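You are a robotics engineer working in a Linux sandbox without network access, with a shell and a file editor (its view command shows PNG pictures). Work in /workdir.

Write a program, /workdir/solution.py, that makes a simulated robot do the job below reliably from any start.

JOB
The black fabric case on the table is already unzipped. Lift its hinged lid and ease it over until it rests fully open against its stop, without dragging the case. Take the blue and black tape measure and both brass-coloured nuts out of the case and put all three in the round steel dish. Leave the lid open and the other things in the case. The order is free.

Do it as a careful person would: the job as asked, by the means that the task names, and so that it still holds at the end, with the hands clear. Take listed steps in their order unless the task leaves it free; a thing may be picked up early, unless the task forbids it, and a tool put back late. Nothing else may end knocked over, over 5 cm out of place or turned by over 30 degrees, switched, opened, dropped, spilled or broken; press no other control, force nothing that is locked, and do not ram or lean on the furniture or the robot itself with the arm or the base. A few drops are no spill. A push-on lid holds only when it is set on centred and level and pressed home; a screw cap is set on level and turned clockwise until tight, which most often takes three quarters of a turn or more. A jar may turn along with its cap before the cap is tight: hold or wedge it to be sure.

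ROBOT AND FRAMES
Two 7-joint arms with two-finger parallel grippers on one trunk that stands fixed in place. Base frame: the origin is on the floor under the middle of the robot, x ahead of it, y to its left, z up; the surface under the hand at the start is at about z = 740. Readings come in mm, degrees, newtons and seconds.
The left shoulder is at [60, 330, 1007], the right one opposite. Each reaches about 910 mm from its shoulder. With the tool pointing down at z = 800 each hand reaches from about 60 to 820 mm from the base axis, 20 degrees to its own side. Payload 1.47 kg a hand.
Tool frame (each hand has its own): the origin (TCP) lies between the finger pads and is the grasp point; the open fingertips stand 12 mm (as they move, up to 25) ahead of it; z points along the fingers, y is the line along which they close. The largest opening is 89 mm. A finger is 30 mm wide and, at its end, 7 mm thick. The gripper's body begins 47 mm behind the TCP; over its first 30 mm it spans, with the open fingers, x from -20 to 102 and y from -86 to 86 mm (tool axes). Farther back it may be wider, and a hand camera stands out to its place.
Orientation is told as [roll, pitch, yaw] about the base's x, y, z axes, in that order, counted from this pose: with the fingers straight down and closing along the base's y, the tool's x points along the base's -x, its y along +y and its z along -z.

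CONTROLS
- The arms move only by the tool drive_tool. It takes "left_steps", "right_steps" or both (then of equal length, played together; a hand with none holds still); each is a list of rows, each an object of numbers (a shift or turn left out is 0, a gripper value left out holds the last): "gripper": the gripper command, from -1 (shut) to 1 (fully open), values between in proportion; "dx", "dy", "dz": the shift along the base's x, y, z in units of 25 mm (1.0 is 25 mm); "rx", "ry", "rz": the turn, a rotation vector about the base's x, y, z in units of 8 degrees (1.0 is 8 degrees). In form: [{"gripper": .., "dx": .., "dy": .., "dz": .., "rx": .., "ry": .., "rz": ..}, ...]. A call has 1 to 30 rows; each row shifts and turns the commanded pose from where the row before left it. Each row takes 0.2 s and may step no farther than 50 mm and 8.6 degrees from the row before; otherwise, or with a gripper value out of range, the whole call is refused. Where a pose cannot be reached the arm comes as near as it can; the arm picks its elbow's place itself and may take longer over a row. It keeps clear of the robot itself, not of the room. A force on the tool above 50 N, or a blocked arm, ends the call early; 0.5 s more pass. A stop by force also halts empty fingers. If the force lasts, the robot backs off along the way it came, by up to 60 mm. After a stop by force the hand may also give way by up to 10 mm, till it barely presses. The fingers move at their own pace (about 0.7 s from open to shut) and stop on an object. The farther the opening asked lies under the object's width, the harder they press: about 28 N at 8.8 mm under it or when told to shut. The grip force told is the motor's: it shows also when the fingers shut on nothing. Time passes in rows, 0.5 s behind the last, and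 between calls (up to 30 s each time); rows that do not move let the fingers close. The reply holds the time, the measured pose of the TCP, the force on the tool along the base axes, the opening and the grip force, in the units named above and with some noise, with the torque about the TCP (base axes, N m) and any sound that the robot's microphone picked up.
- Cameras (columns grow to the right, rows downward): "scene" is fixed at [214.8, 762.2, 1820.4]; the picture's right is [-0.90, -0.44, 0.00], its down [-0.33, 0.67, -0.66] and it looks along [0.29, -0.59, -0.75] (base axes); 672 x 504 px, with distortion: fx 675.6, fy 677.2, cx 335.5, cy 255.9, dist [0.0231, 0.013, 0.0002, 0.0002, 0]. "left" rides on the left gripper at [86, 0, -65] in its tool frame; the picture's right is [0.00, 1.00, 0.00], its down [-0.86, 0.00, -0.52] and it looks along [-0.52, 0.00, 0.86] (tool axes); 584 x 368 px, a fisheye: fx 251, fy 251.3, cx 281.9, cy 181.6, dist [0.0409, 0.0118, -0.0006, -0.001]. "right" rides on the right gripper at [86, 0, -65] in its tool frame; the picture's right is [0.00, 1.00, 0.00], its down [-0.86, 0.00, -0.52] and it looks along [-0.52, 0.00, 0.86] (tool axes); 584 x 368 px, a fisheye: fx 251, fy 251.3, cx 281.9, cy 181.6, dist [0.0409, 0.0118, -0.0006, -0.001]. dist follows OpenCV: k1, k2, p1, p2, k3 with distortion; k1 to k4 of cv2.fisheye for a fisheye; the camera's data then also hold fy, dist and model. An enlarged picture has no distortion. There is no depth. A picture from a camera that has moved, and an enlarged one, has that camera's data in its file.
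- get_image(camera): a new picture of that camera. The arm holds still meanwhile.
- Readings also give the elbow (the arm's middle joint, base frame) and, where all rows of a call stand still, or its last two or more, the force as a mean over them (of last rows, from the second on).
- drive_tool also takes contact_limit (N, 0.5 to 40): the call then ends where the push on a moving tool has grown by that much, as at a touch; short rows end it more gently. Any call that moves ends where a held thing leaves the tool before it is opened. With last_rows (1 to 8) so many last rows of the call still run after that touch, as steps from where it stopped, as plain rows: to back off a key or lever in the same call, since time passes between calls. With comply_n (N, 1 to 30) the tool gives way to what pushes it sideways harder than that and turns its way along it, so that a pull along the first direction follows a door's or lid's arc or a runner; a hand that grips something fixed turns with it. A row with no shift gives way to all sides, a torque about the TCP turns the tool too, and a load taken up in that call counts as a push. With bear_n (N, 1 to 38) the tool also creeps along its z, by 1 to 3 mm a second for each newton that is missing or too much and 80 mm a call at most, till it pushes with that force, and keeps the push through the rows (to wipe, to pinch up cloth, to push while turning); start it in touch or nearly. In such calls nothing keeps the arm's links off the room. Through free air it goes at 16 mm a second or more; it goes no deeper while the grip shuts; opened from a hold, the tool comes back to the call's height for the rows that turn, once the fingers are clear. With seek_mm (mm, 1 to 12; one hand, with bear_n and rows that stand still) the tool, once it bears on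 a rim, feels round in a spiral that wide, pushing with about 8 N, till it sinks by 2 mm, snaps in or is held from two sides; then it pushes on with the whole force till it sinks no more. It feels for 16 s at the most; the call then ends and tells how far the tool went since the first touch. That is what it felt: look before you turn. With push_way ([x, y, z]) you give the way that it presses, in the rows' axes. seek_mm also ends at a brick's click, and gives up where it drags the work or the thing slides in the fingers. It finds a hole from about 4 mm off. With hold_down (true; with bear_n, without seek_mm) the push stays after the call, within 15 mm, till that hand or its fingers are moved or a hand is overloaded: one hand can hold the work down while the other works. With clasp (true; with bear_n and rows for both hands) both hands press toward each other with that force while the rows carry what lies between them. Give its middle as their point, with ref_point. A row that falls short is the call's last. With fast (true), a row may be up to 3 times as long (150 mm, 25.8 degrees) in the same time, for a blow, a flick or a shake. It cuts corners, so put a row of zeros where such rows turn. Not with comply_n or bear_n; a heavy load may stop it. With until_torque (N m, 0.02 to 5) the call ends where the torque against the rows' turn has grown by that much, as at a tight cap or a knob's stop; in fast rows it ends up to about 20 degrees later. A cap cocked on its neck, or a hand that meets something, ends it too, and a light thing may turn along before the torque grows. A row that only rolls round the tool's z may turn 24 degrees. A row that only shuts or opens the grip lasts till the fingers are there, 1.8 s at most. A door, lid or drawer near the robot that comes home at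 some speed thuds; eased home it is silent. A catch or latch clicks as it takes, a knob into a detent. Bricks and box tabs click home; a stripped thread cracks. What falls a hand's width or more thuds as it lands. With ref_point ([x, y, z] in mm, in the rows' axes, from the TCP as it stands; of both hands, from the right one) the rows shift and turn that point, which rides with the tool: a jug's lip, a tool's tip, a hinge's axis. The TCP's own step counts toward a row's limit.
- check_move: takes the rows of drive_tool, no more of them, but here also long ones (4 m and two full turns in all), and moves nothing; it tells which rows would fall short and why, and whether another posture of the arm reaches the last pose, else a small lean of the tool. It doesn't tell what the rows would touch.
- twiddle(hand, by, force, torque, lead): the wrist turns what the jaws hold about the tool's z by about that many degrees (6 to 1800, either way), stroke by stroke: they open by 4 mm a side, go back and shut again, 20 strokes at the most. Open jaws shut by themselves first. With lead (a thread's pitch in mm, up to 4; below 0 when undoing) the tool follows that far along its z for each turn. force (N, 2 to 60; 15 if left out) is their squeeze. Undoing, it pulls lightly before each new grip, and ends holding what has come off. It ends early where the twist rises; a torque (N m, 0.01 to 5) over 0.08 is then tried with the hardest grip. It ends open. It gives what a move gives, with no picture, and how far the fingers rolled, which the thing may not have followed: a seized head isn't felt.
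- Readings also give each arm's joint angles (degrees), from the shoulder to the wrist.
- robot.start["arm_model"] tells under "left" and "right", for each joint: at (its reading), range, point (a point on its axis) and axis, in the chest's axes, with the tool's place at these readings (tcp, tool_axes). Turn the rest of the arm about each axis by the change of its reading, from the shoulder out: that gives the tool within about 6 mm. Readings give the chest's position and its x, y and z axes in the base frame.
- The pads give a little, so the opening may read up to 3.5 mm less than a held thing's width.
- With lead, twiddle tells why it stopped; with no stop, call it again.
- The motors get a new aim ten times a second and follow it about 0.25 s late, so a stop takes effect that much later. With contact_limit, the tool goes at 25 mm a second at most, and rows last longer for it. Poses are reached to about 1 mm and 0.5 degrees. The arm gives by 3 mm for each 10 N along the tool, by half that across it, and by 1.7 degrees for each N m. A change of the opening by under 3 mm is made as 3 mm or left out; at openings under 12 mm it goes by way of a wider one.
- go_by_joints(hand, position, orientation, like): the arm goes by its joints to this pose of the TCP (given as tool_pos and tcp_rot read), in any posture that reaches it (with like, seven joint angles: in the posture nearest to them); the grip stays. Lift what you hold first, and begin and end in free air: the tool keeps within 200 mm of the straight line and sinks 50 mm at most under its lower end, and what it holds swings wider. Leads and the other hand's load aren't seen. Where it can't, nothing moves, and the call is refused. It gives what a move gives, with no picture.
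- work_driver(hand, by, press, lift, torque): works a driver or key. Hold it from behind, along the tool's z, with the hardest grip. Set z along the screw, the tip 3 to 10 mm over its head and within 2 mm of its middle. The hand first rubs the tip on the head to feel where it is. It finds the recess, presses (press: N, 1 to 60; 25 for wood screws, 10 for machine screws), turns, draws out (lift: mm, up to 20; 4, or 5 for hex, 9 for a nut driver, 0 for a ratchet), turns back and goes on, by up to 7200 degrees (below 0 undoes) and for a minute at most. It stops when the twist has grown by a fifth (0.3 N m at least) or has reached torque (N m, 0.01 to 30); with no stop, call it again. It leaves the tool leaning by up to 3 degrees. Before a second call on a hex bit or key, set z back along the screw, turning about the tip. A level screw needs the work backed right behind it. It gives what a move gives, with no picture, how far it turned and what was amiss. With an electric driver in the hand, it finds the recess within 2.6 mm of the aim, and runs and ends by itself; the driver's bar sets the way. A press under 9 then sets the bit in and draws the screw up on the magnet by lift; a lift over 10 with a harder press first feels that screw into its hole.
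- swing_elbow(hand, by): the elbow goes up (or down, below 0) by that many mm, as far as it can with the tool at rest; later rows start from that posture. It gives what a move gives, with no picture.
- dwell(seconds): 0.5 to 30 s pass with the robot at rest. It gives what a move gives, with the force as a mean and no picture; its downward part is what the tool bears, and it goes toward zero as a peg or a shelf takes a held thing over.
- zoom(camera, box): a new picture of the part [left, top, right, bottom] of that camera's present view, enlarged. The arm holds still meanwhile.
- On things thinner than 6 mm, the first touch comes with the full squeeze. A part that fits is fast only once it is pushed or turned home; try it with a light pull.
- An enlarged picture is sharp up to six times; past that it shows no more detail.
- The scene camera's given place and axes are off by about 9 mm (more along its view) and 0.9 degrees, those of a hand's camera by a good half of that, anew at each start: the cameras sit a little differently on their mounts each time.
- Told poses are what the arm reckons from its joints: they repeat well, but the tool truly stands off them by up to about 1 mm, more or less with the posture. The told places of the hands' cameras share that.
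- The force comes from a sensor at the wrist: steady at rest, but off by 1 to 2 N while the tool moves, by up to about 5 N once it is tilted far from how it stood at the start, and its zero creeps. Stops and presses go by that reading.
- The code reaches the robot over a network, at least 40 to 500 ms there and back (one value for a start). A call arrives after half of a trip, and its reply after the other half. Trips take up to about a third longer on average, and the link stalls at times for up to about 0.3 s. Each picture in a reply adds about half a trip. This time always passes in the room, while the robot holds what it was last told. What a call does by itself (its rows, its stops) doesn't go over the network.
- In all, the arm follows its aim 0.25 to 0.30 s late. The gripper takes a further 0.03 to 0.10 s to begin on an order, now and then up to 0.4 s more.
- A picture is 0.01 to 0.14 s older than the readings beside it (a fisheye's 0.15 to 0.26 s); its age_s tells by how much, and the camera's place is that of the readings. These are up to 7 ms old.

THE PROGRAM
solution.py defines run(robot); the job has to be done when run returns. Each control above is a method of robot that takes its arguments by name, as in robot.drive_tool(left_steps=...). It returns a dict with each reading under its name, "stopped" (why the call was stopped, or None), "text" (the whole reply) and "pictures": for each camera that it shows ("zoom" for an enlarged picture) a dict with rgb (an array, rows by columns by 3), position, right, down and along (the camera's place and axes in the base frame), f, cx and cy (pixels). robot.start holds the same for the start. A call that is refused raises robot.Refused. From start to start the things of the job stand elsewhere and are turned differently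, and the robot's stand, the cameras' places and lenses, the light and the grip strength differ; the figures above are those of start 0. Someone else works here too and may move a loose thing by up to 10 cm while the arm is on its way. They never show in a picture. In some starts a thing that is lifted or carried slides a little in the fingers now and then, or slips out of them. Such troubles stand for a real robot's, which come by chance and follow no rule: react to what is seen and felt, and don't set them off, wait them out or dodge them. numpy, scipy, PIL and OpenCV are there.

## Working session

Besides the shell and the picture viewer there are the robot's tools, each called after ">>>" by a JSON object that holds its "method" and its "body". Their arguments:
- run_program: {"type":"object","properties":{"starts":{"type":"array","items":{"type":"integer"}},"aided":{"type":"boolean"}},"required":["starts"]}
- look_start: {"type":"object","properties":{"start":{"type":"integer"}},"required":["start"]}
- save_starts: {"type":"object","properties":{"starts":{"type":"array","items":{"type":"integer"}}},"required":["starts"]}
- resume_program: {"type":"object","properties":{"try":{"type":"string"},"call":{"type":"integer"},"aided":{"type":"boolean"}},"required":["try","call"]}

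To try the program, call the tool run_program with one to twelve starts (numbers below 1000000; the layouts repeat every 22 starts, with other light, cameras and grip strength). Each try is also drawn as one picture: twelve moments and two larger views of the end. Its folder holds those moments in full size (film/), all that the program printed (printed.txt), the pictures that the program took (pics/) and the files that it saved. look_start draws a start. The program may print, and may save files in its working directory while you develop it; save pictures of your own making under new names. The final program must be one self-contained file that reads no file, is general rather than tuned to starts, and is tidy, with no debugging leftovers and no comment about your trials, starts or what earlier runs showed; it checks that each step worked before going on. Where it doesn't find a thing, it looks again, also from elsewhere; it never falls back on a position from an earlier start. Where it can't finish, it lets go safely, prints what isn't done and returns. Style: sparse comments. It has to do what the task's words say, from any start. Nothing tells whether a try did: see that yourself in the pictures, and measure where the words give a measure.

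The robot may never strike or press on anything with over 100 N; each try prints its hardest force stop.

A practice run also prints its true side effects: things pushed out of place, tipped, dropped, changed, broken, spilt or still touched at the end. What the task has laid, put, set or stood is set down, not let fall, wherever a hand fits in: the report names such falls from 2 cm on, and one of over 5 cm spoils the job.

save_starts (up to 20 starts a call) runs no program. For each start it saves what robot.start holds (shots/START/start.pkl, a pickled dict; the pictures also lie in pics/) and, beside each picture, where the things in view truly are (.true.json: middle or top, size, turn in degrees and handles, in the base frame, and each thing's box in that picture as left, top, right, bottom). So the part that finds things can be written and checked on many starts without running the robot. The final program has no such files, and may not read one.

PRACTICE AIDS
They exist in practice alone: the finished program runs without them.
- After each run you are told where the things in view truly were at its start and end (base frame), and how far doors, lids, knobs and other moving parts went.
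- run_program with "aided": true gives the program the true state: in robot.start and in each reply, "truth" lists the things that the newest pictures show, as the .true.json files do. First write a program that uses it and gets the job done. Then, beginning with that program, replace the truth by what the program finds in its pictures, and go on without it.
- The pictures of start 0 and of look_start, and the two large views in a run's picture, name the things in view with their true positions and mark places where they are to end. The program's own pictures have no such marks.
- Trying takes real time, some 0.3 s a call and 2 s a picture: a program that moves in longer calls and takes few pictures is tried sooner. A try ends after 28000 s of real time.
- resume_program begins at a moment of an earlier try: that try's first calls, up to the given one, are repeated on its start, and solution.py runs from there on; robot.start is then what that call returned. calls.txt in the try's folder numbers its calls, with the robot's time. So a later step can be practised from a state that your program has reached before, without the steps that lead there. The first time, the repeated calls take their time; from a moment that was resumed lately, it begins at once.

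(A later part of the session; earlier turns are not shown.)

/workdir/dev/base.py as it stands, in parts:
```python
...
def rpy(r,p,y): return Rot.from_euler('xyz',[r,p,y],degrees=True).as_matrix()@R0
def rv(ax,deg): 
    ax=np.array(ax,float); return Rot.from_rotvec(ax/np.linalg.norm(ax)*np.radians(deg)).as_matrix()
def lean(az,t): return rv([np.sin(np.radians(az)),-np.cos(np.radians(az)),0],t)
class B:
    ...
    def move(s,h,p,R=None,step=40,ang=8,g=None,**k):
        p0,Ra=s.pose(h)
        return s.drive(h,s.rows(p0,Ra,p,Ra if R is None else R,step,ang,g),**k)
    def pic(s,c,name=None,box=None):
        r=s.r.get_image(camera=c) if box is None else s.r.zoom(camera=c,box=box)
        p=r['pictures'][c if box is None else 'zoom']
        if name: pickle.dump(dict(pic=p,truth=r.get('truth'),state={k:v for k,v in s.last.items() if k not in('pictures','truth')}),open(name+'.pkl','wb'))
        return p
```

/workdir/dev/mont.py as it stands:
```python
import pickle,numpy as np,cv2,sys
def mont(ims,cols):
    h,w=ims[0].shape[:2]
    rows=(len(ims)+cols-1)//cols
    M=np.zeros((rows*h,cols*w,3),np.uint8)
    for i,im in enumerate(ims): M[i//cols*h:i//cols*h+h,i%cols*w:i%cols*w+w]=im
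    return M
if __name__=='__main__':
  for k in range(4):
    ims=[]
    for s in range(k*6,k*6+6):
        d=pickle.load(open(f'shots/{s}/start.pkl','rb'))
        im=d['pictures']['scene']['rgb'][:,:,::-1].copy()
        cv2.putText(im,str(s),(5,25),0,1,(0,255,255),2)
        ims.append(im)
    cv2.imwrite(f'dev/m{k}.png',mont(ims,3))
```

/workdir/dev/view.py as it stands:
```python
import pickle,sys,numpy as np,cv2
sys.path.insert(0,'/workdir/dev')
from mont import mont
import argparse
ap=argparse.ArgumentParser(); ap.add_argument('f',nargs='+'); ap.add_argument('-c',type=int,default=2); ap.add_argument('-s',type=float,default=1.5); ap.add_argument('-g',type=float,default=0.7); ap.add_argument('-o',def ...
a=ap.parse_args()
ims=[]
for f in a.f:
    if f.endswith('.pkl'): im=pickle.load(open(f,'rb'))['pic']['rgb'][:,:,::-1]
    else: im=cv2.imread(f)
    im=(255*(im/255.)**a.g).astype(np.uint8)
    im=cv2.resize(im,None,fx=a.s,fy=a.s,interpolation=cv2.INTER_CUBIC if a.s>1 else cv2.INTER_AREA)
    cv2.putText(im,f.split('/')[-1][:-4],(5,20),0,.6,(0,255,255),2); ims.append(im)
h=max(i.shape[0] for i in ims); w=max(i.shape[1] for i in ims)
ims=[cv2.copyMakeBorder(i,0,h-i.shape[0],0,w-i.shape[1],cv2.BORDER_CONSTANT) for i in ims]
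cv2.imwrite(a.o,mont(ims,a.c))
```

View /workdir/dev/v.png

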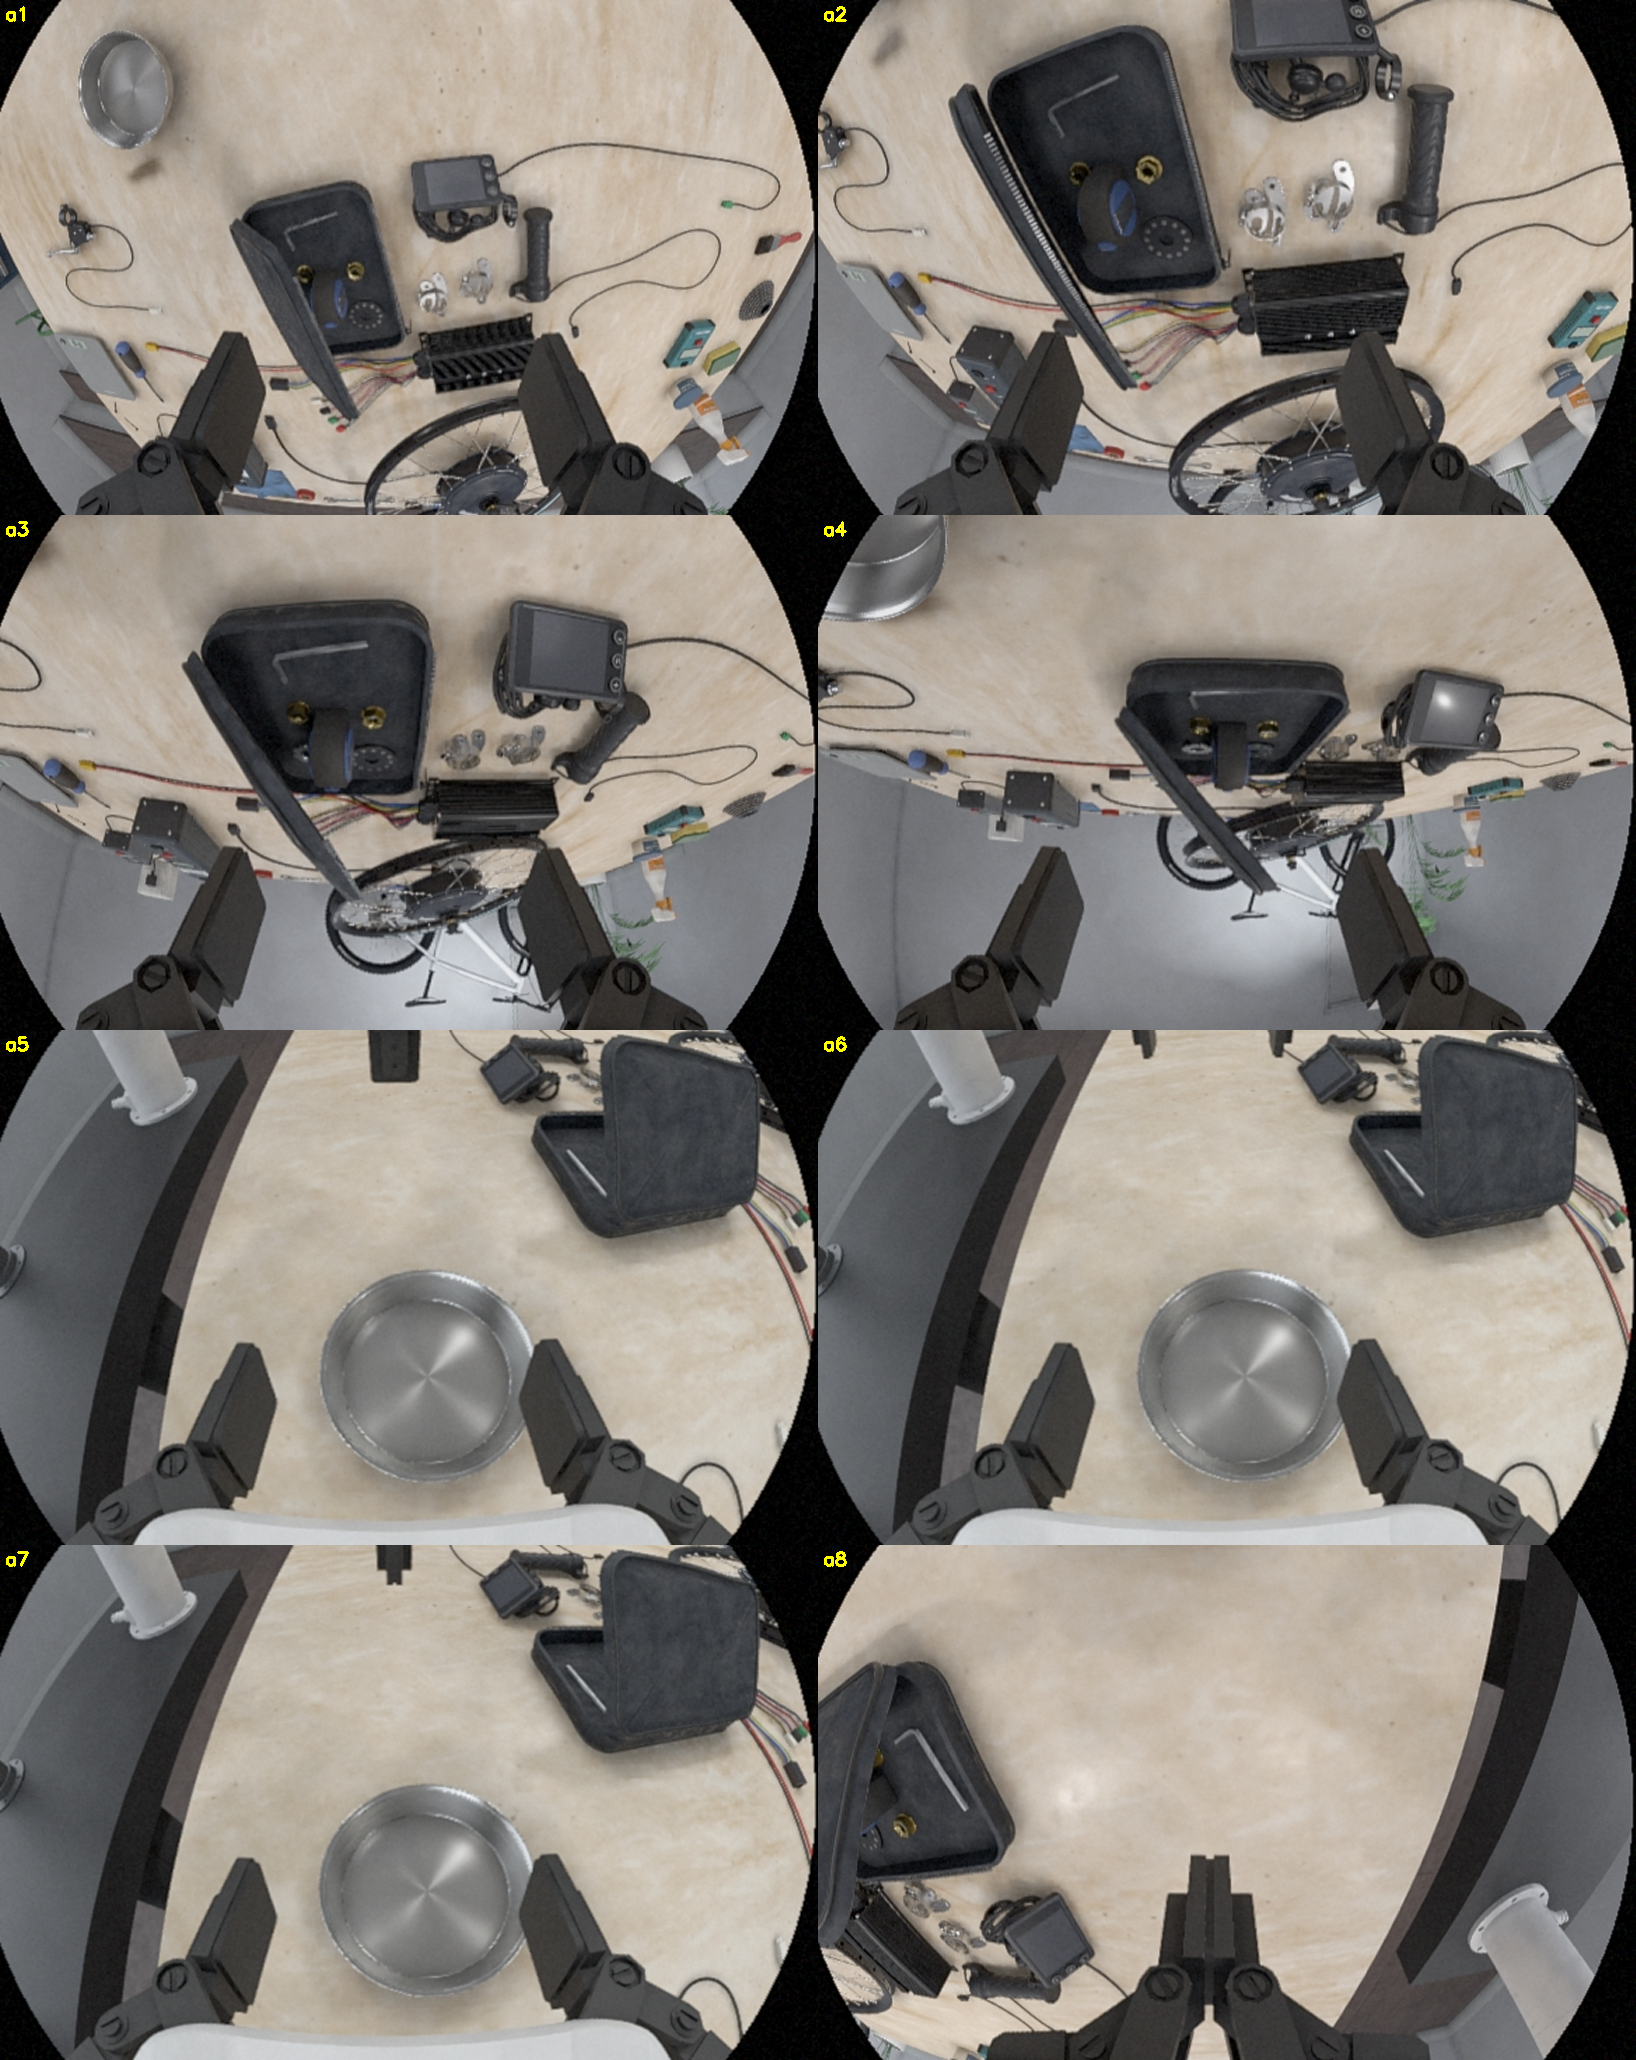

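```bash
cd /workdir; cat > dev/cam.py <<'E'
import numpy as np, cv2
def project(p,X):
    X=np.asarray(X,float); d=X-np.array(p['position'])
    x=d@np.array(p['right']); y=d@np.array(p['down']); z=d@np.array(p['along'])
    k=p.get('dist'); fy=p.get('fy',p['f'])
    if p.get('model')=='fisheye':
        r=np.hypot(x,y)+1e-9; t=np.arctan2(r,z); s=t*(1+k[0]*t**2+k[1]*t**4+k[2]*t**6+k[3]*t**8)/r
        u,v=x*s,y*s
    else:
        u,v=x/z,y/z
        if k is not None:
            r2=u*u+v*v; s=1+k[0]*r2+k[1]*r2**2+k[4]*r2**3
            u,v=u*s+2*k[2]*u*v+k[3]*(r2+2*u*u),v*s+k[2]*(r2+2*v*v)+2*k[3]*u*v
    return np.stack([p['cx']+p['f']*u,p['cy']+fy*v],-1)
def rays(p,uv):
    uv=np.asarray(uv,float); u=(uv[...,0]-p['cx'])/p['f']; v=(uv[...,1]-p['cy'])/p.get('fy',p['f']); k=p.get('dist')
    if p.get('model')=='fisheye':
        r=np.hypot(u,v)+1e-9; t=r.copy()
        for _ in range(8): t=r/(1+k[0]*t**2+k[1]*t**4+k[2]*t**6+k[3]*t**8)
        x,y,z=u/r*np.sin(t),v/r*np.sin(t),np.cos(t)
    else:
        x,y=u,v
        if k is not None:
            for _ in range(6):
                r2=x*x+y*y; s=1+k[0]*r2+k[1]*r2**2; x,y=u/s,v/s
        z=np.ones_like(x)
    d=x[...,None]*np.array(p['right'])+y[...,None]*np.array(p['down'])+z[...,None]*np.array(p['along'])
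    return d/np.linalg.norm(d,axis=-1,keepdims=True)
def onplane(p,uv,z):
    d=rays(p,uv); o=np.array(p['position']); return o+d*((z-o[2])/d[...,2])[...,None]
E
python3 - <<'E'
import pickle,sys,numpy as np,cv2
sys.path.insert(0,'dev'); from cam import *; from mont import mont
seen={}
for n in ('a1','a2','a3','a4','a5','s2','a8'):
    d=pickle.load(open(f'runs/003_start1/{n}.pkl','rb'))
    for t in d['truth']: seen[t['name']+str(t['centre'])]=t
for t in seen.values(): print(t)
a=np.radians(12); U=np.array([np.cos(a),np.sin(a),0]); V=np.array([-np.sin(a),np.cos(a),0]); Z=np.array([0,0,1.]); C=np.array([768,138,0.])
def rr(l,w,r,n=8):
    pts=[]
    for k,(sx,sy) in enumerate(((1,1),(-1,1),(-1,-1),(1,-1))):
        for t in np.linspace(0,np.pi/2,n)+k*np.pi/2: pts.append((sx*(l/2-r)+r*np.cos(t),sy*(w/2-r)+r*np.sin(t)))
    pts=np.array(pts+pts[:1]); out=[]
    for p,q in zip(pts[:-1],pts[1:]): out+=list(np.linspace(p,q,max(2,int(np.linalg.norm(p-q)/5))))
    return np.array(out)
ims=[]
for n in ('a2','a3','a4','a5','s2','a8'):
    p=pickle.load(open(f'runs/003_start1/{n}.pkl','rb'))['pic']
    im=cv2.resize((255*(p['rgb'][:,:,::-1]/255.)**.6).astype(np.uint8),None,fx=3,fy=3,interpolation=cv2.INTER_CUBIC)
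    o=rr(260,160,30); allp=[]
    def dr(X,c):
        uv=(project(p,X)+.5)*3-.5; allp.append(uv); cv2.polylines(im,[np.round(uv*8).astype(np.int32)],False,c,1,cv2.LINE_AA,3)
    for z in (740,769): dr(C+o[:,:1]*U+o[:,1:]*V+z*Z,(0,255,0))
    th=np.radians(49.6); piv=C-91*V+769*Z; Rr=np.cos(th)*V+np.sin(th)*Z; N=-np.sin(th)*V+np.cos(th)*Z
    for h in (4,14): dr(piv+o[:,:1]*U+(o[:,1:]+91)*Rr+h*N,(0,0,255))
    c=np.vstack(allp); c=((c.min(0)+c.max(0))/2).astype(int)
    im=cv2.copyMakeBorder(im,400,400,400,400,0)[c[1]+400-330:c[1]+400+330,c[0]+400-330:c[0]+400+330]; ims.append(im)
cv2.imwrite('dev/v.png',mont(ims,3))
E
```

```text
{'name': 'case lid', 'centre': [776.0, 98.0, 845.0], 'handles': [[764.0, 155.0, 911.0]], 'moves': 'turns', 'axis': [0.98, 0.21, 0.0], 'pivot': [787.0, 49.0, 769.0], 'now': 49.6, 'shut_open': [0.0, 170.0]}
{'name': 'tape measure', 'centre': [785.0, 139.0, 776.0], 'size': [72.0, 32.0, 67.0], 'yaw': 10.0, 'tilt': 1, 'foot_top_z': [743.0, 810.0]}
{'name': 'parts dish', 'centre': [473.0, -108.0, 761.0], 'size': [150.0, 146.0, 42.0], 'yaw': 40.0, 'tilt': 0, 'foot_top_z': [740.0, 782.0]}
{'name': 'axle nut', 'centre': [755.0, 176.0, 748.0], 'size': [22.0, 19.0, 11.0], 'yaw': -90.0, 'tilt': 0, 'foot_top_z': [743.0, 754.0]}
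{'name': 'axle nut', 'centre': [761.0, 100.0, 748.0], 'size': [22.0, 19.0, 11.0], 'yaw': -70.0, 'tilt': 0, 'foot_top_z': [743.0, 754.0]}
{'name': 'plus key', 'centre': [616.0, 346.0, 785.0], 'handles': [[615.0, 346.0, 786.0]], 'moves': 'slides', 'axis': [0.72, 0.1, -0.69], 'now': -0.0, 'shut_open': [0.0, 2.0]}
{'name': 'handlebar display', 'centre': [633.0, 319.0, 767.0], 'size': [138.0, 106.0, 55.0], 'yaw': -90.0, 'tilt': 1, 'foot_top_z': [739.0, 796.0]}
{'name': 'power key', 'centre': [603.0, 344.0, 771.0], 'handles': [[602.0, 344.0, 772.0]], 'moves': 'slides', 'axis': [0.72, 0.1, -0.69], 'now': -0.0, 'shut_open': [0.0, 2.0]}
{'name': 'minus key', 'centre': [590.0, 342.0, 757.0], 'handles': [[589.0, 342.0, 759.0]], 'moves': 'slides', 'axis': [0.72, 0.1, -0.69], 'now': -0.0, 'shut_open': [0.0, 2.0]}
{'name': 'kit hex key', 'centre': [690.0, 121.0, 745.0], 'size': [85.0, 33.0, 5.0], 'yaw': -70.0, 'tilt': 0, 'foot_top_z': [743.0, 748.0], 'handles': [[674.0, 124.0, 745.0]]}
{'name': 'display lead', 'centre': [623.0, 439.0, 752.0], 'corners': [[671.0, 268.0, 780.0], [608.0, 940.0, 742.0], [573.0, 942.0, 742.0], [621.0, 267.0, 749.0]], 'top_z': 786.0}
{'name': 'zip case', 'centre': [768.0, 138.0, 754.0], 'size': [179.0, 279.0, 28.0], 'yaw': -78.0, 'tilt': 0, 'foot_top_z': [740.0, 768.0]}
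{'name': 'throttle grip', 'centre': [705.0, 431.0, 760.0], 'handles': [[708.0, 432.0, 760.0]], 'moves': 'turns', 'axis': [0.98, 0.21, 0.0], 'pivot': [777.0, 447.0, 761.0], 'now': -0.0, 'shut_open': [0.0, 65.0]}
{'name': 'right clamp screw', 'centre': [792.0, 270.0, 750.0], 'moves': 'turns', 'axis': [0.99, -0.11, 0.0], 'pivot': [804.0, 269.0, 750.0], 'now': -0.0, 'shut_open': [0.0, 360.0]}
{'name': 'hose clamp', 'centre': [769.0, 354.0, 750.0], 'size': [49.0, 26.0, 12.0], 'yaw': -90.0, 'tilt': 0, 'foot_top_z': [744.0, 756.0]}
{'name': 'hose clamp', 'centre': [799.0, 289.0, 750.0], 'size': [49.0, 26.0, 12.0], 'yaw': -90.0, 'tilt': 0, 'foot_top_z': [744.0, 756.0]}
{'name': 'left clamp screw', 'centre': [763.0, 335.0, 750.0], 'moves': 'turns', 'axis': [0.99, -0.1, -0.01], 'pivot': [774.0, 334.0, 750.0], 'now': 0.0, 'shut_open': [0.0, 360.0]}
{'name': 'axle plate', 'centre': [801.0, 283.0, 742.0], 'size': [25.0, 53.0, 4.0], 'yaw': -90.0, 'tilt': 0, 'foot_top_z': [740.0, 744.0]}
{'name': 'torque arm', 'centre': [802.0, 300.0, 742.0], 'size': [25.0, 83.0, 4.0], 'yaw': -90.0, 'tilt': 0, 'foot_top_z': [740.0, 744.0]}
{'name': 'right clamp band', 'centre': [819.0, 292.0, 750.0], 'moves': 'turns', 'axis': [0.0, 0.0, -1.0], 'pivot': [808.0, 312.0, 744.0], 'now': 0.0, 'shut_open': [0.0, 15.0]}
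{'name': 'zip slider', 'centre': [850.0, 255.0, 765.0], 'handles': [[850.0, 257.0, 758.0]], 'moves': 'slides', 'axis': [0.98, 0.21, 0.0], 'now': 197.0, 'shut_open': [0.0, 197.0]}
{'name': 'spoke key', 'centre': [835.0, 111.0, 747.0], 'size': [38.0, 38.0, 9.0], 'yaw': -90.0, 'tilt': 0, 'foot_top_z': [743.0, 752.0]}
{'name': 'magnet disc', 'centre': [840.0, 187.0, 745.0], 'size': [60.0, 57.0, 5.0], 'yaw': -87.0, 'tilt': 0, 'foot_top_z': [743.0, 748.0]}
{'name': 'cut-off brake', 'centre': [668.0, -308.0, 756.0], 'size': [68.0, 84.0, 32.0], 'yaw': -90.0, 'tilt': 0, 'foot_top_z': [740.0, 772.0]}
{'name': 'cut-off lever', 'centre': [720.0, -381.0, 750.0], 'handles': [[722.0, -407.0, 750.0]], 'moves': 'turns', 'axis': [0.0, 0.0, -1.0], 'pivot': [702.0, -332.0, 750.0], 'now': -0.0, 'shut_open': [0.0, 26.0]}
{'name': 'brake lead', 'centre': [784.0, -313.0, 742.0], 'corners': [[837.0, -427.0, 742.0], [850.0, -220.0, 744.0], [692.0, -215.0, 742.0], [788.0, -428.0, 742.0]], 'top_z': 748.0}
```

View /workdir/dev/v.png

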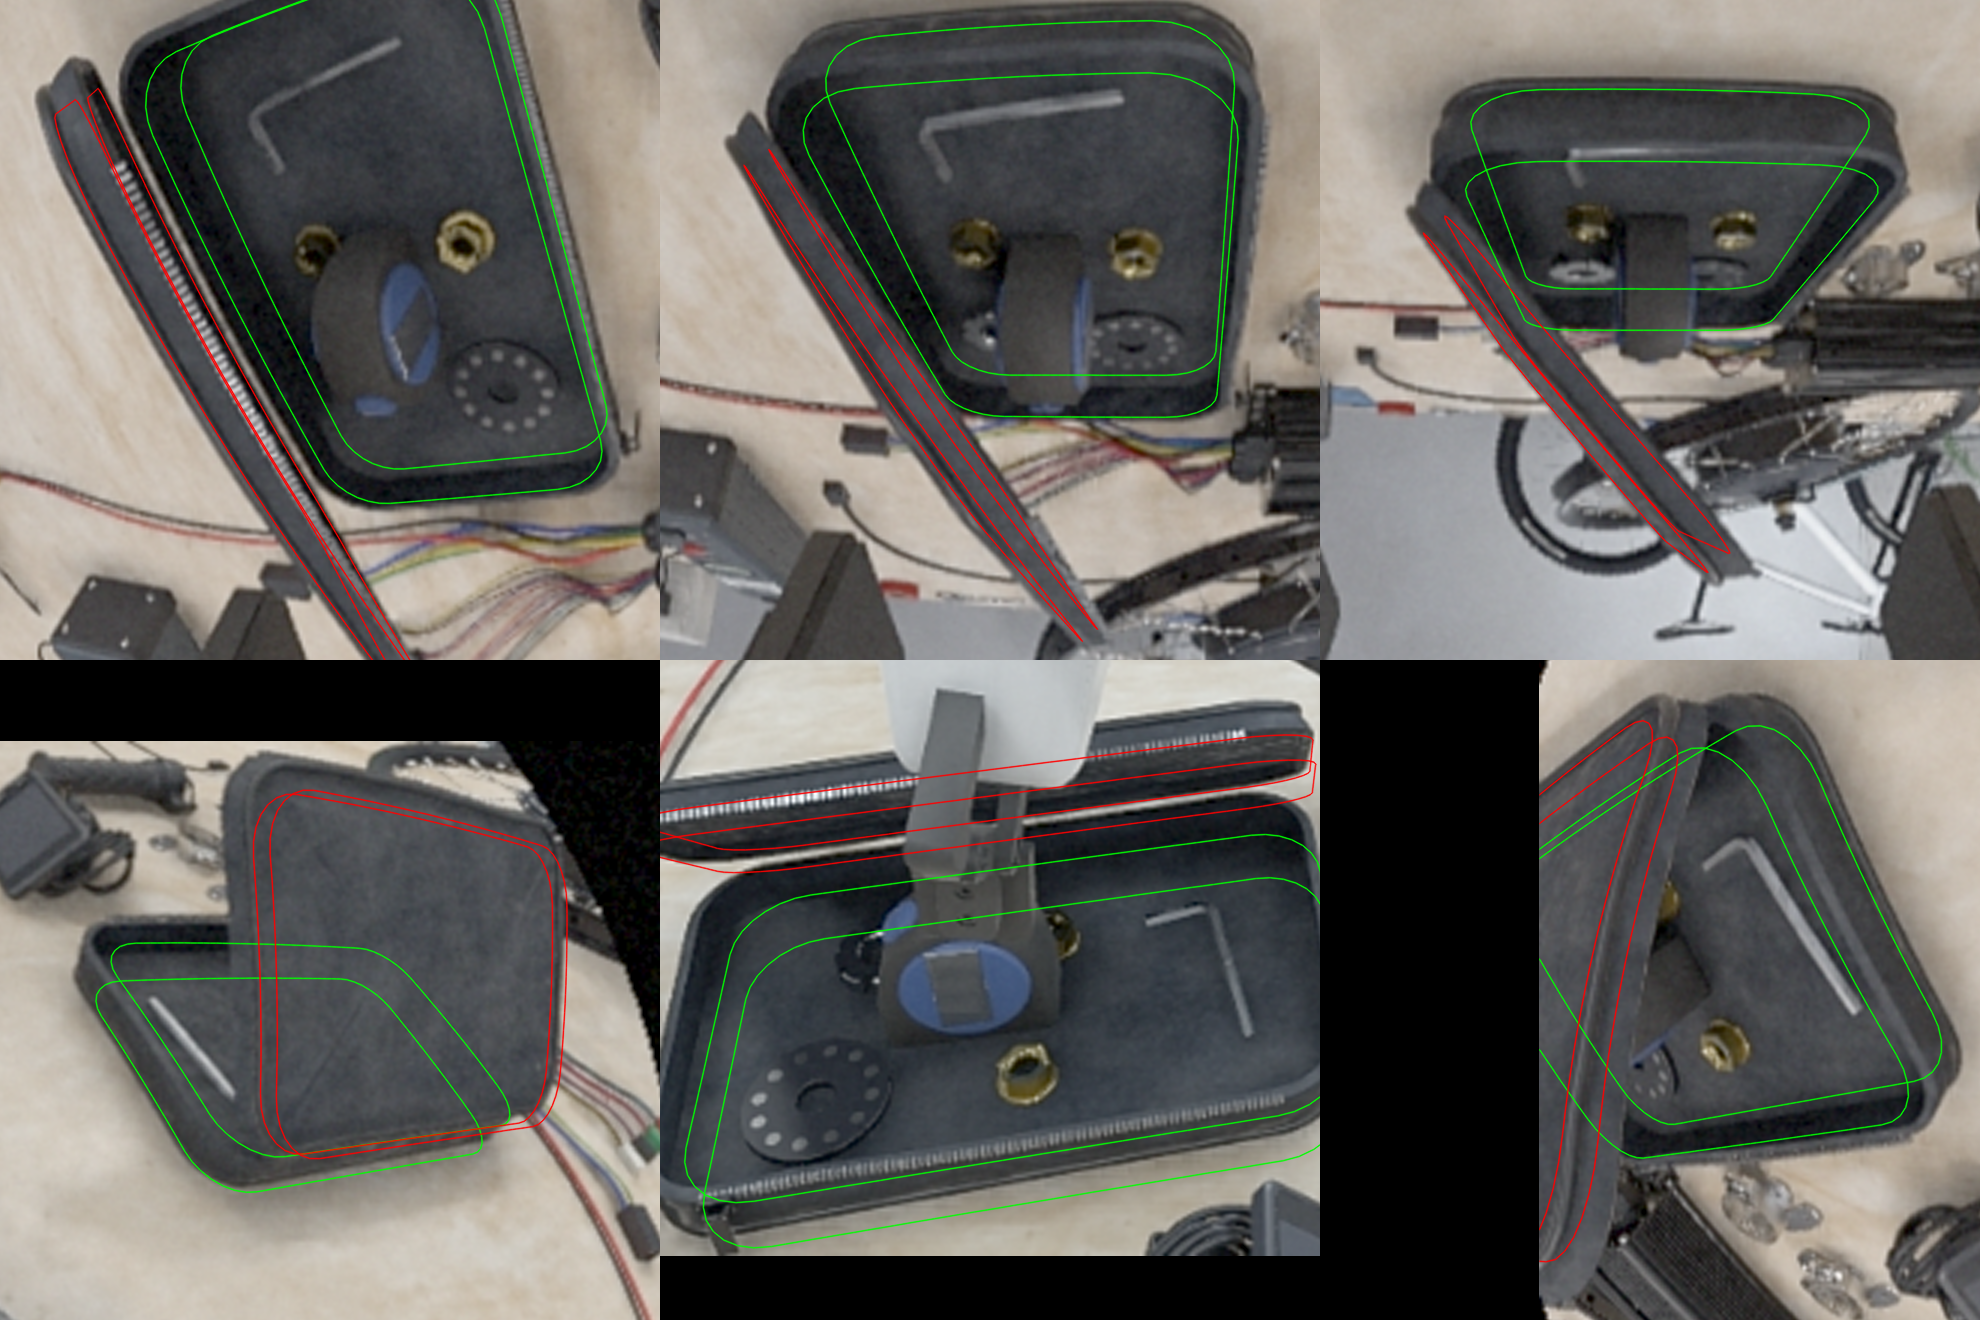

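```bash
cd /workdir; cat > dev/ov.py <<'E'
import pickle,sys,numpy as np,cv2
sys.path.insert(0,'/workdir/dev'); from cam import *; from mont import mont
a=np.radians(12); U=np.array([np.cos(a),np.sin(a),0]); V=np.array([-np.sin(a),np.cos(a),0]); Z=np.array([0,0,1.]); C=np.array([768,138,0.])
def rr(l,w,r,n=8):
    pts=[]
    for k,(sx,sy) in enumerate(((1,1),(-1,1),(-1,-1),(1,-1))):
        for t in np.linspace(0,np.pi/2,n)+k*np.pi/2: pts.append((sx*(l/2-r)+r*np.cos(t),sy*(w/2-r)+r*np.sin(t)))
    pts=np.array(pts+pts[:1]); out=[]
    for p,q in zip(pts[:-1],pts[1:]): out+=list(np.linspace(p,q,max(2,int(np.linalg.norm(p-q)/5))))
    return np.array(out)
def ov(p,ang,C=C,sc=3,half=330):
    im=cv2.resize((255*(p['rgb'][:,:,::-1]/255.)**.6).astype(np.uint8),None,fx=sc,fy=sc,interpolation=cv2.INTER_CUBIC)
    o=rr(277,177,32); allp=[]
    def dr(X,c):
        uv=(project(p,X)+.5)*sc-.5; allp.append(uv); cv2.polylines(im,[np.round(uv*8).astype(np.int32)],False,c,1,cv2.LINE_AA,3)
    for z in (740,768): dr(C+o[:,:1]*U+o[:,1:]*V+z*Z,(0,255,0))
    th=np.radians(ang); piv=C-91*V+769*Z; Rr=np.cos(th)*V+np.sin(th)*Z; N=-np.sin(th)*V+np.cos(th)*Z
    for h in (3,17): dr(piv+o[:,:1]*U+(o[:,1:]+91)*Rr+h*N,(0,0,255))
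    c=np.vstack(allp); c=((c.min(0)+c.max(0))/2).astype(int)
    return cv2.copyMakeBorder(im,900,900,900,900,0)[c[1]+900-half:c[1]+900+half,c[0]+900-half:c[0]+900+half]
if __name__=='__main__':
    cv2.imwrite('/workdir/dev/v.png',mont([ov(pickle.load(open(f'runs/003_start1/{n}.pkl','rb'))['pic'],49.6,half=390) for n in ('a2','a3','a4','a5')],2))
E
python3 dev/ov.py
```

```text
(no output)
```

View /workdir/dev/v.png

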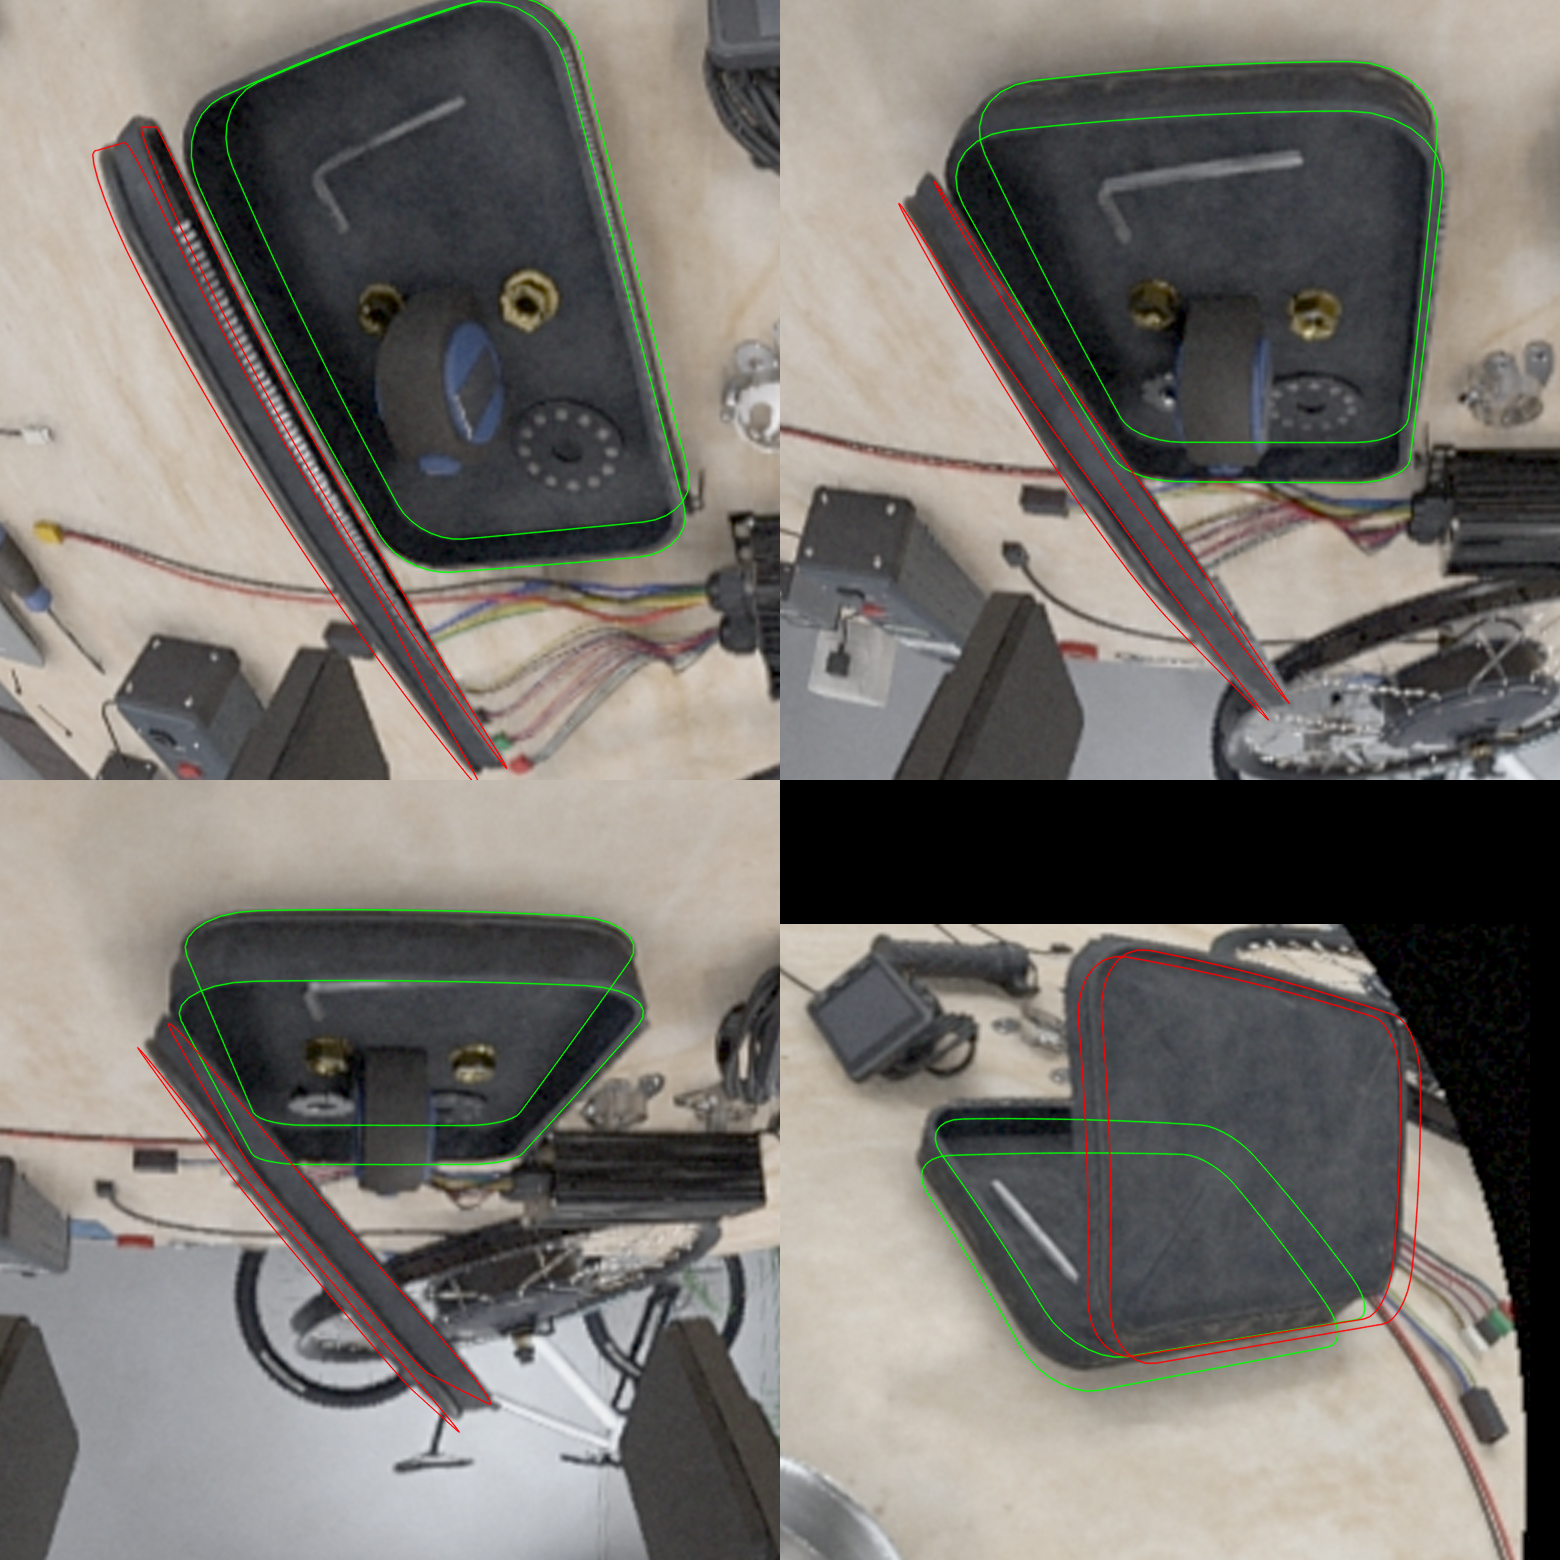

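```bash
cd /workdir; cat dev/base.py > solution.py; cat >> solution.py <<'E'
def T(b,name): 
    return [t for t in b.last['truth'] if t['name']==name]
def run(robot):
    b=B(robot)
    lid=T(b,'case lid')[0]
    a=np.radians(12); U=np.array([np.cos(a),np.sin(a),0]); V=np.array([-np.sin(a),np.cos(a),0]); Z=np.array([0,0,1.]); piv=np.array(lid['pivot'])
    def at(u,r,h,th):
        th=np.radians(th); return piv+u*U+r*(np.cos(th)*V+np.sin(th)*Z)+h*(-np.sin(th)*V+np.cos(th)*Z)
    def ori(th):
        psi=np.interp(th,[50,170],[-30,55])
        return rv(U,psi)@lean(12,45)@rpy(0,0,192)
    b.move('left',[400,450,1100],rpy(0,0,60))
    b.move('right',[400,-100,1100],rpy(0,0,-90))
    b.move('right',[420,-50,1080],rpy(0,0,-168))
    th=49.6; R=ori(th); p=at(-112,160,8,th)
    b.move('right',p-R[:,2]*110,R,g=0.1)
    b.pic('right','a1'); b.pic('scene','s1')
    b.move('right',p,R,step=12,contact_limit=6)
    b.pic('right','a2'); b.pic('scene','s2')
    for th in range(55,176,10):
        b.move('right',at(-112,160,8,th),ori(th),step=8,ang=3)
        b.last=robot.dwell(seconds=0.6)
        r=robot.get_image(camera='scene')
        print('   ',th,b.last['right_contact_force'],b.last['right_torque'],[(t['now'],t['pivot'],t['axis']) for t in r['truth'] if t['name']=='case lid'])
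        if th in (85,125,165,175): b.pic('right',f'a{th}'); b.pic('scene',f's{th}')
E
```

```text
(no output)
```

>>> {"method": "run_program", "body": {"starts": [2], "aided": true}}

```text
start 2: the program ran to its end; ended at 60 s after 56 calls; force stops 0; side effects: none; picture: runs/004_start2/film.png
truly, at the start (base frame, mm): case lid middle [776.0, 98.0, 845.0], turned to 49.6 degrees (shut 0.0, open 170.0); tape measure middle [785.0, 139.0, 776.0], turned 10.0 degrees; parts dish middle [463.0, -33.0, 761.0], turned -92.0 degrees; axle nut middle [755.0, 176.0, 748.0], turned -90.0 degrees; axle nut middle [761.0, 100.0, 748.0], turned -70.0 degrees
truly, at the end (base frame, mm): case lid middle [805.0, -38.0, 774.0], turned to 170.0 degrees (shut 0.0, open 170.0); tape measure middle [785.0, 141.0, 776.0], turned 9.0 degrees; parts dish middle [463.0, -33.0, 761.0], turned -92.0 degrees; axle nut middle [755.0, 178.0, 748.0], turned -91.0 degrees; axle nut middle [760.0, 103.0, 748.0], turned -71.0 degrees; brake plug middle [850.0, -207.0, 744.0], turned 0.0 degrees; cut-off brake middle [668.0, -308.0, 756.0], turned -90.0 degrees; brake lead middle [784.0, -313.0, 742.0]; kit hex key middle [689.0, 124.0, 745.0], turned -71.0 degrees; cut-off lever middle [720.0, -381.0, 750.0], turned to -0.0 degrees (shut 0.0, open 26.0); spoke key middle [835.0, 113.0, 747.0], turned -91.0 degrees; power plug middle [950.0, -266.0, 745.0], turned 180.0 degrees; zip case middle [768.0, 140.0, 754.0], turned -78.0 degrees; black lead middle [954.0, 14.0, 750.0]; red lead middle [967.0, 13.0, 749.0]; motor socket middle [1025.0, 7.0, 748.0], turned 1.0 degrees
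truly, parts that move: case lid turns from 0 (shut) to 170 (open) degrees: 49.6 at the start, 49.6 to 170 on the way, 170 at the end; plus key slides from 0 (shut) to 2 (open) mm: -0 at the start, -0 to -0 on the way, -0 at the end; power key slides from 0 (shut) to 2 (open) mm: -0 at the start, -0 to -0 on the way, -0 at the end; minus key slides from 0 (shut) to 2 (open) mm: -0 at the start, -0 to -0 on the way, -0 at the end; left clamp screw turns from 0 (shut) to 360 (open) degrees: 0 at the start, 0 to 0 on the way, 0 at the end; right clamp screw turns from 0 (shut) to 360 (open) degrees: -0 at the start, -0 to -0 on the way, -0 at the end; zip slider slides from 0 (shut) to 197 (open) mm: 197 at the start, 197 to 197 on the way, 197 at the end; right clamp band turns from 0 (shut) to 15 (open) degrees: 0 at the start, 0 to 0 on the way, 0 at the end
1.0, 0.1, -0.2] w 49.0 0.0 q [34.6, 33.1, 2.0, 91.6, -62.2, 29.6, 67.9] 
    75 [-1.0, 0.2, -0.1] [-0.01, -0.11, -0.02] [(70.2, [787.0, 49.0, 769.0], [0.98, 0.21, 0.0])]
t 28.1 right [676.0, 31.8, 928.9] [8.0, 45.0, -162.6] F [-1.2, 0.3, -0.2] w 49.0 0.1 q [30.2, 30.2, 1.6, 96.7, -61.6, 21.0, 69.8] 
    85 [-1.2, 0.1, -0.2] [-0.01, -0.14, -0.03] [(79.3, [787.0, 49.0, 769.0], [0.98, 0.21, 0.0])]
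t 31.8 right [682.3, 3.8, 927.9] [-3.1, 44.9, -170.1] F [-1.1, 0.1, -0.3] w 49.0 0.2 q [23.8, 28.6, 2.6, 101.2, -58.4, 10.8, 68.6] 
    95 [-1.2, 0.2, -0.3] [-0.01, -0.17, -0.05] [(89.0, [787.0, 49.0, 769.0], [0.98, 0.21, 0.0])]
t 34.8 right [687.0, -21.6, 920.8] [-12.2, 44.3, -176.5] F [-1.4, 0.2, -0.5] w 49.0 0.0 q [18.0, 28.5, 3.9, 104.7, -55.6, 2.3, 67.1] 
    105 [-1.3, 0.1, -0.4] [0.0, -0.17, -0.07] [(98.6, [787.0, 49.0, 769.0], [0.98, 0.21, 0.0])]
t 37.9 right [693.2, -48.1, 910.2] [-22.5, 42.7, 176.1] F [-1.6, 0.3, -0.4] w 49.0 0.0 q [8.7, 30.2, 9.3, 107.5, -52.0, -6.1, 63.6] 
    115 [-1.5, 0.2, -0.7] [0.01, -0.22, -0.1] [(108.8, [787.0, 49.0, 769.0], [0.98, 0.21, 0.0])]
t 40.9 right [697.2, -71.0, 895.3] [-30.8, 40.6, 170.9] F [-1.6, 0.0, -0.6] w 49.0 0.1 q [-3.0, 34.0, 18.2, 108.7, -51.8, -11.4, 60.5] 
    125 [-1.5, -0.6, -0.4] [0.02, -0.24, -0.13] [(130.3, [787.0, 49.0, 769.0], [0.98, 0.21, 0.0])]
t 44.8 right [702.7, -90.2, 875.6] [-39.6, 37.6, 165.4] F [-1.4, -0.3, -1.0] w 49.0 0.1 q [-14.3, 41.0, 27.2, 107.8, -55.3, -15.5, 59.8] 
    135 [-1.8, 0.0, -1.4] [0.08, -0.24, -0.14] [(140.2, [787.0, 50.0, 769.0], [0.98, 0.21, 0.0])]
t 47.9 right [705.8, -106.4, 855.2] [-47.4, 34.1, 160.6] F [-1.9, -0.4, -1.2] w 49.3 0.2 q [-22.9, 49.1, 34.0, 106.3, -59.6, -18.2, 59.8] 
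    145 [-2.0, -0.1, -1.1] [0.08, -0.25, -0.18] [(149.9, [787.0, 50.0, 769.0], [0.98, 0.21, 0.0])]
t 50.9 right [708.0, -119.8, 829.5] [-53.9, 30.5, 156.9] F [-1.8, -0.2, -1.3] w 49.0 0.3 q [-29.6, 58.8, 39.6, 103.7, -65.2, -19.4, 59.7] 
    155 [-1.8, -0.6, -1.5] [0.1, -0.26, -0.22] [(160.1, [787.0, 50.0, 769.0], [0.98, 0.21, 0.0])]
t 53.9 right [711.0, -126.8, 803.2] [-60.5, 26.3, 154.0] F [-2.2, -0.1, -1.4] w 49.0 0.0 q [-39.3, 75.3, 51.4, 99.1, -76.4, -13.3, 58.8] 
    165 [-2.3, -0.1, -1.1] [0.12, -0.25, -0.24] [(170.0, [786.0, 51.0, 769.0], [0.98, 0.2, 0.0])]
t 57.4 right [712.3, -130.9, 781.5] [-63.5, 23.9, 152.5] F [-5.7, 1.1, 7.6] w 48.2 0.1 q [-45.2, 88.0, 59.6, 97.9, -78.2, -6.5, 50.4] 
    175 [-6.1, 1.6, 7.6] [-0.44, 0.14, -0.53] [(170.0, [786.0, 51.0, 769.0], [0.98, 0.2, 0.0])]
```

```bash
cd /workdir; head -12 runs/004_start2/printed.txt; R=runs/004_start2; python3 dev/view.py $R/a1.pkl $R/s1.pkl $R/a2.pkl $R/s2.pkl $R/a125.pkl $R/s125.pkl $R/a175.pkl $R/s175.pkl -s 1 -c 4 -g .8
```

```text
t 2.3 left [399.5, 449.9, 1099.2] [-0.1, 0.1, 60.2] F [0.2, -0.4, 0.1] w 88.9 0.1 q [37.4, -33.1, -40.8, 116.4, -20.8, 89.9, -118.3] 
t 5.4 right [399.7, -100.4, 1100.2] [0.1, -0.2, -89.9] F [0.0, 0.1, 0.4] w 88.9 0.1 q [35.1, -12.9, -0.7, 108.6, -0.4, 84.3, -55.7] 
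t 8.1 right [420.0, -50.5, 1081.1] [0.1, 0.3, -168.2] F [0.1, -0.3, -0.1] w 88.9 0.1 q [30.5, -4.7, 7.1, 103.5, 0.4, 81.0, 25.7] 
t 11.0 right [573.3, 142.8, 963.2] [39.0, 37.6, -141.5] F [-0.9, -0.1, 0.2] w 49.0 0.2 q [52.0, 34.4, 3.9, 83.4, -62.8, 59.0, 63.4] 
t 17.3 right [657.4, 122.1, 896.5] [39.4, 37.9, -141.3] F [-0.9, 0.0, 0.2] w 49.0 0.0 q [46.5, 46.9, 0.7, 73.9, -65.2, 50.6, 62.7] 
t 18.9 right [659.7, 109.0, 904.6] [35.0, 39.1, -144.0] F [-1.0, 0.4, 0.2] w 49.0 0.0 q [44.1, 43.4, 1.2, 78.1, -64.4, 46.7, 63.7] 
    55 [-1.0, 0.2, 0.2] [-0.01, -0.07, -0.01] [(50.2, [787.0, 49.0, 769.0], [0.98, 0.21, 0.0])]
t 21.9 right [664.7, 84.5, 916.8] [26.5, 42.1, -149.6] F [-1.0, 0.3, -0.2] w 49.0 0.1 q [39.8, 37.6, 1.3, 85.7, -64.2, 38.2, 67.1] 
    65 [-1.1, 0.2, -0.1] [-0.02, -0.12, -0.02] [(59.9, [787.0, 49.0, 769.0], [0.98, 0.21, 0.0])]
t 25.1 right [670.6, 58.2, 926.2] [16.8, 43.6, -156.2] F [-1.0, 0.1, -0.2] w 49.0 0.0 q [34.6, 33.1, 2.0, 91.6, -62.2, 29.6, 67.9] 
    75 [-1.0, 0.2, -0.1] [-0.01, -0.11, -0.02] [(70.2, [787.0, 49.0, 769.0], [0.98, 0.21, 0.0])]
t 28.1 right [676.0, 31.8, 928.9] [8.0, 45.0, -162.6] F [-1.2, 0.3, -0.2] w 49.0 0.1 q [30.2, 30.2, 1.6, 96.7, -61.6, 21.0, 69.8] 
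```

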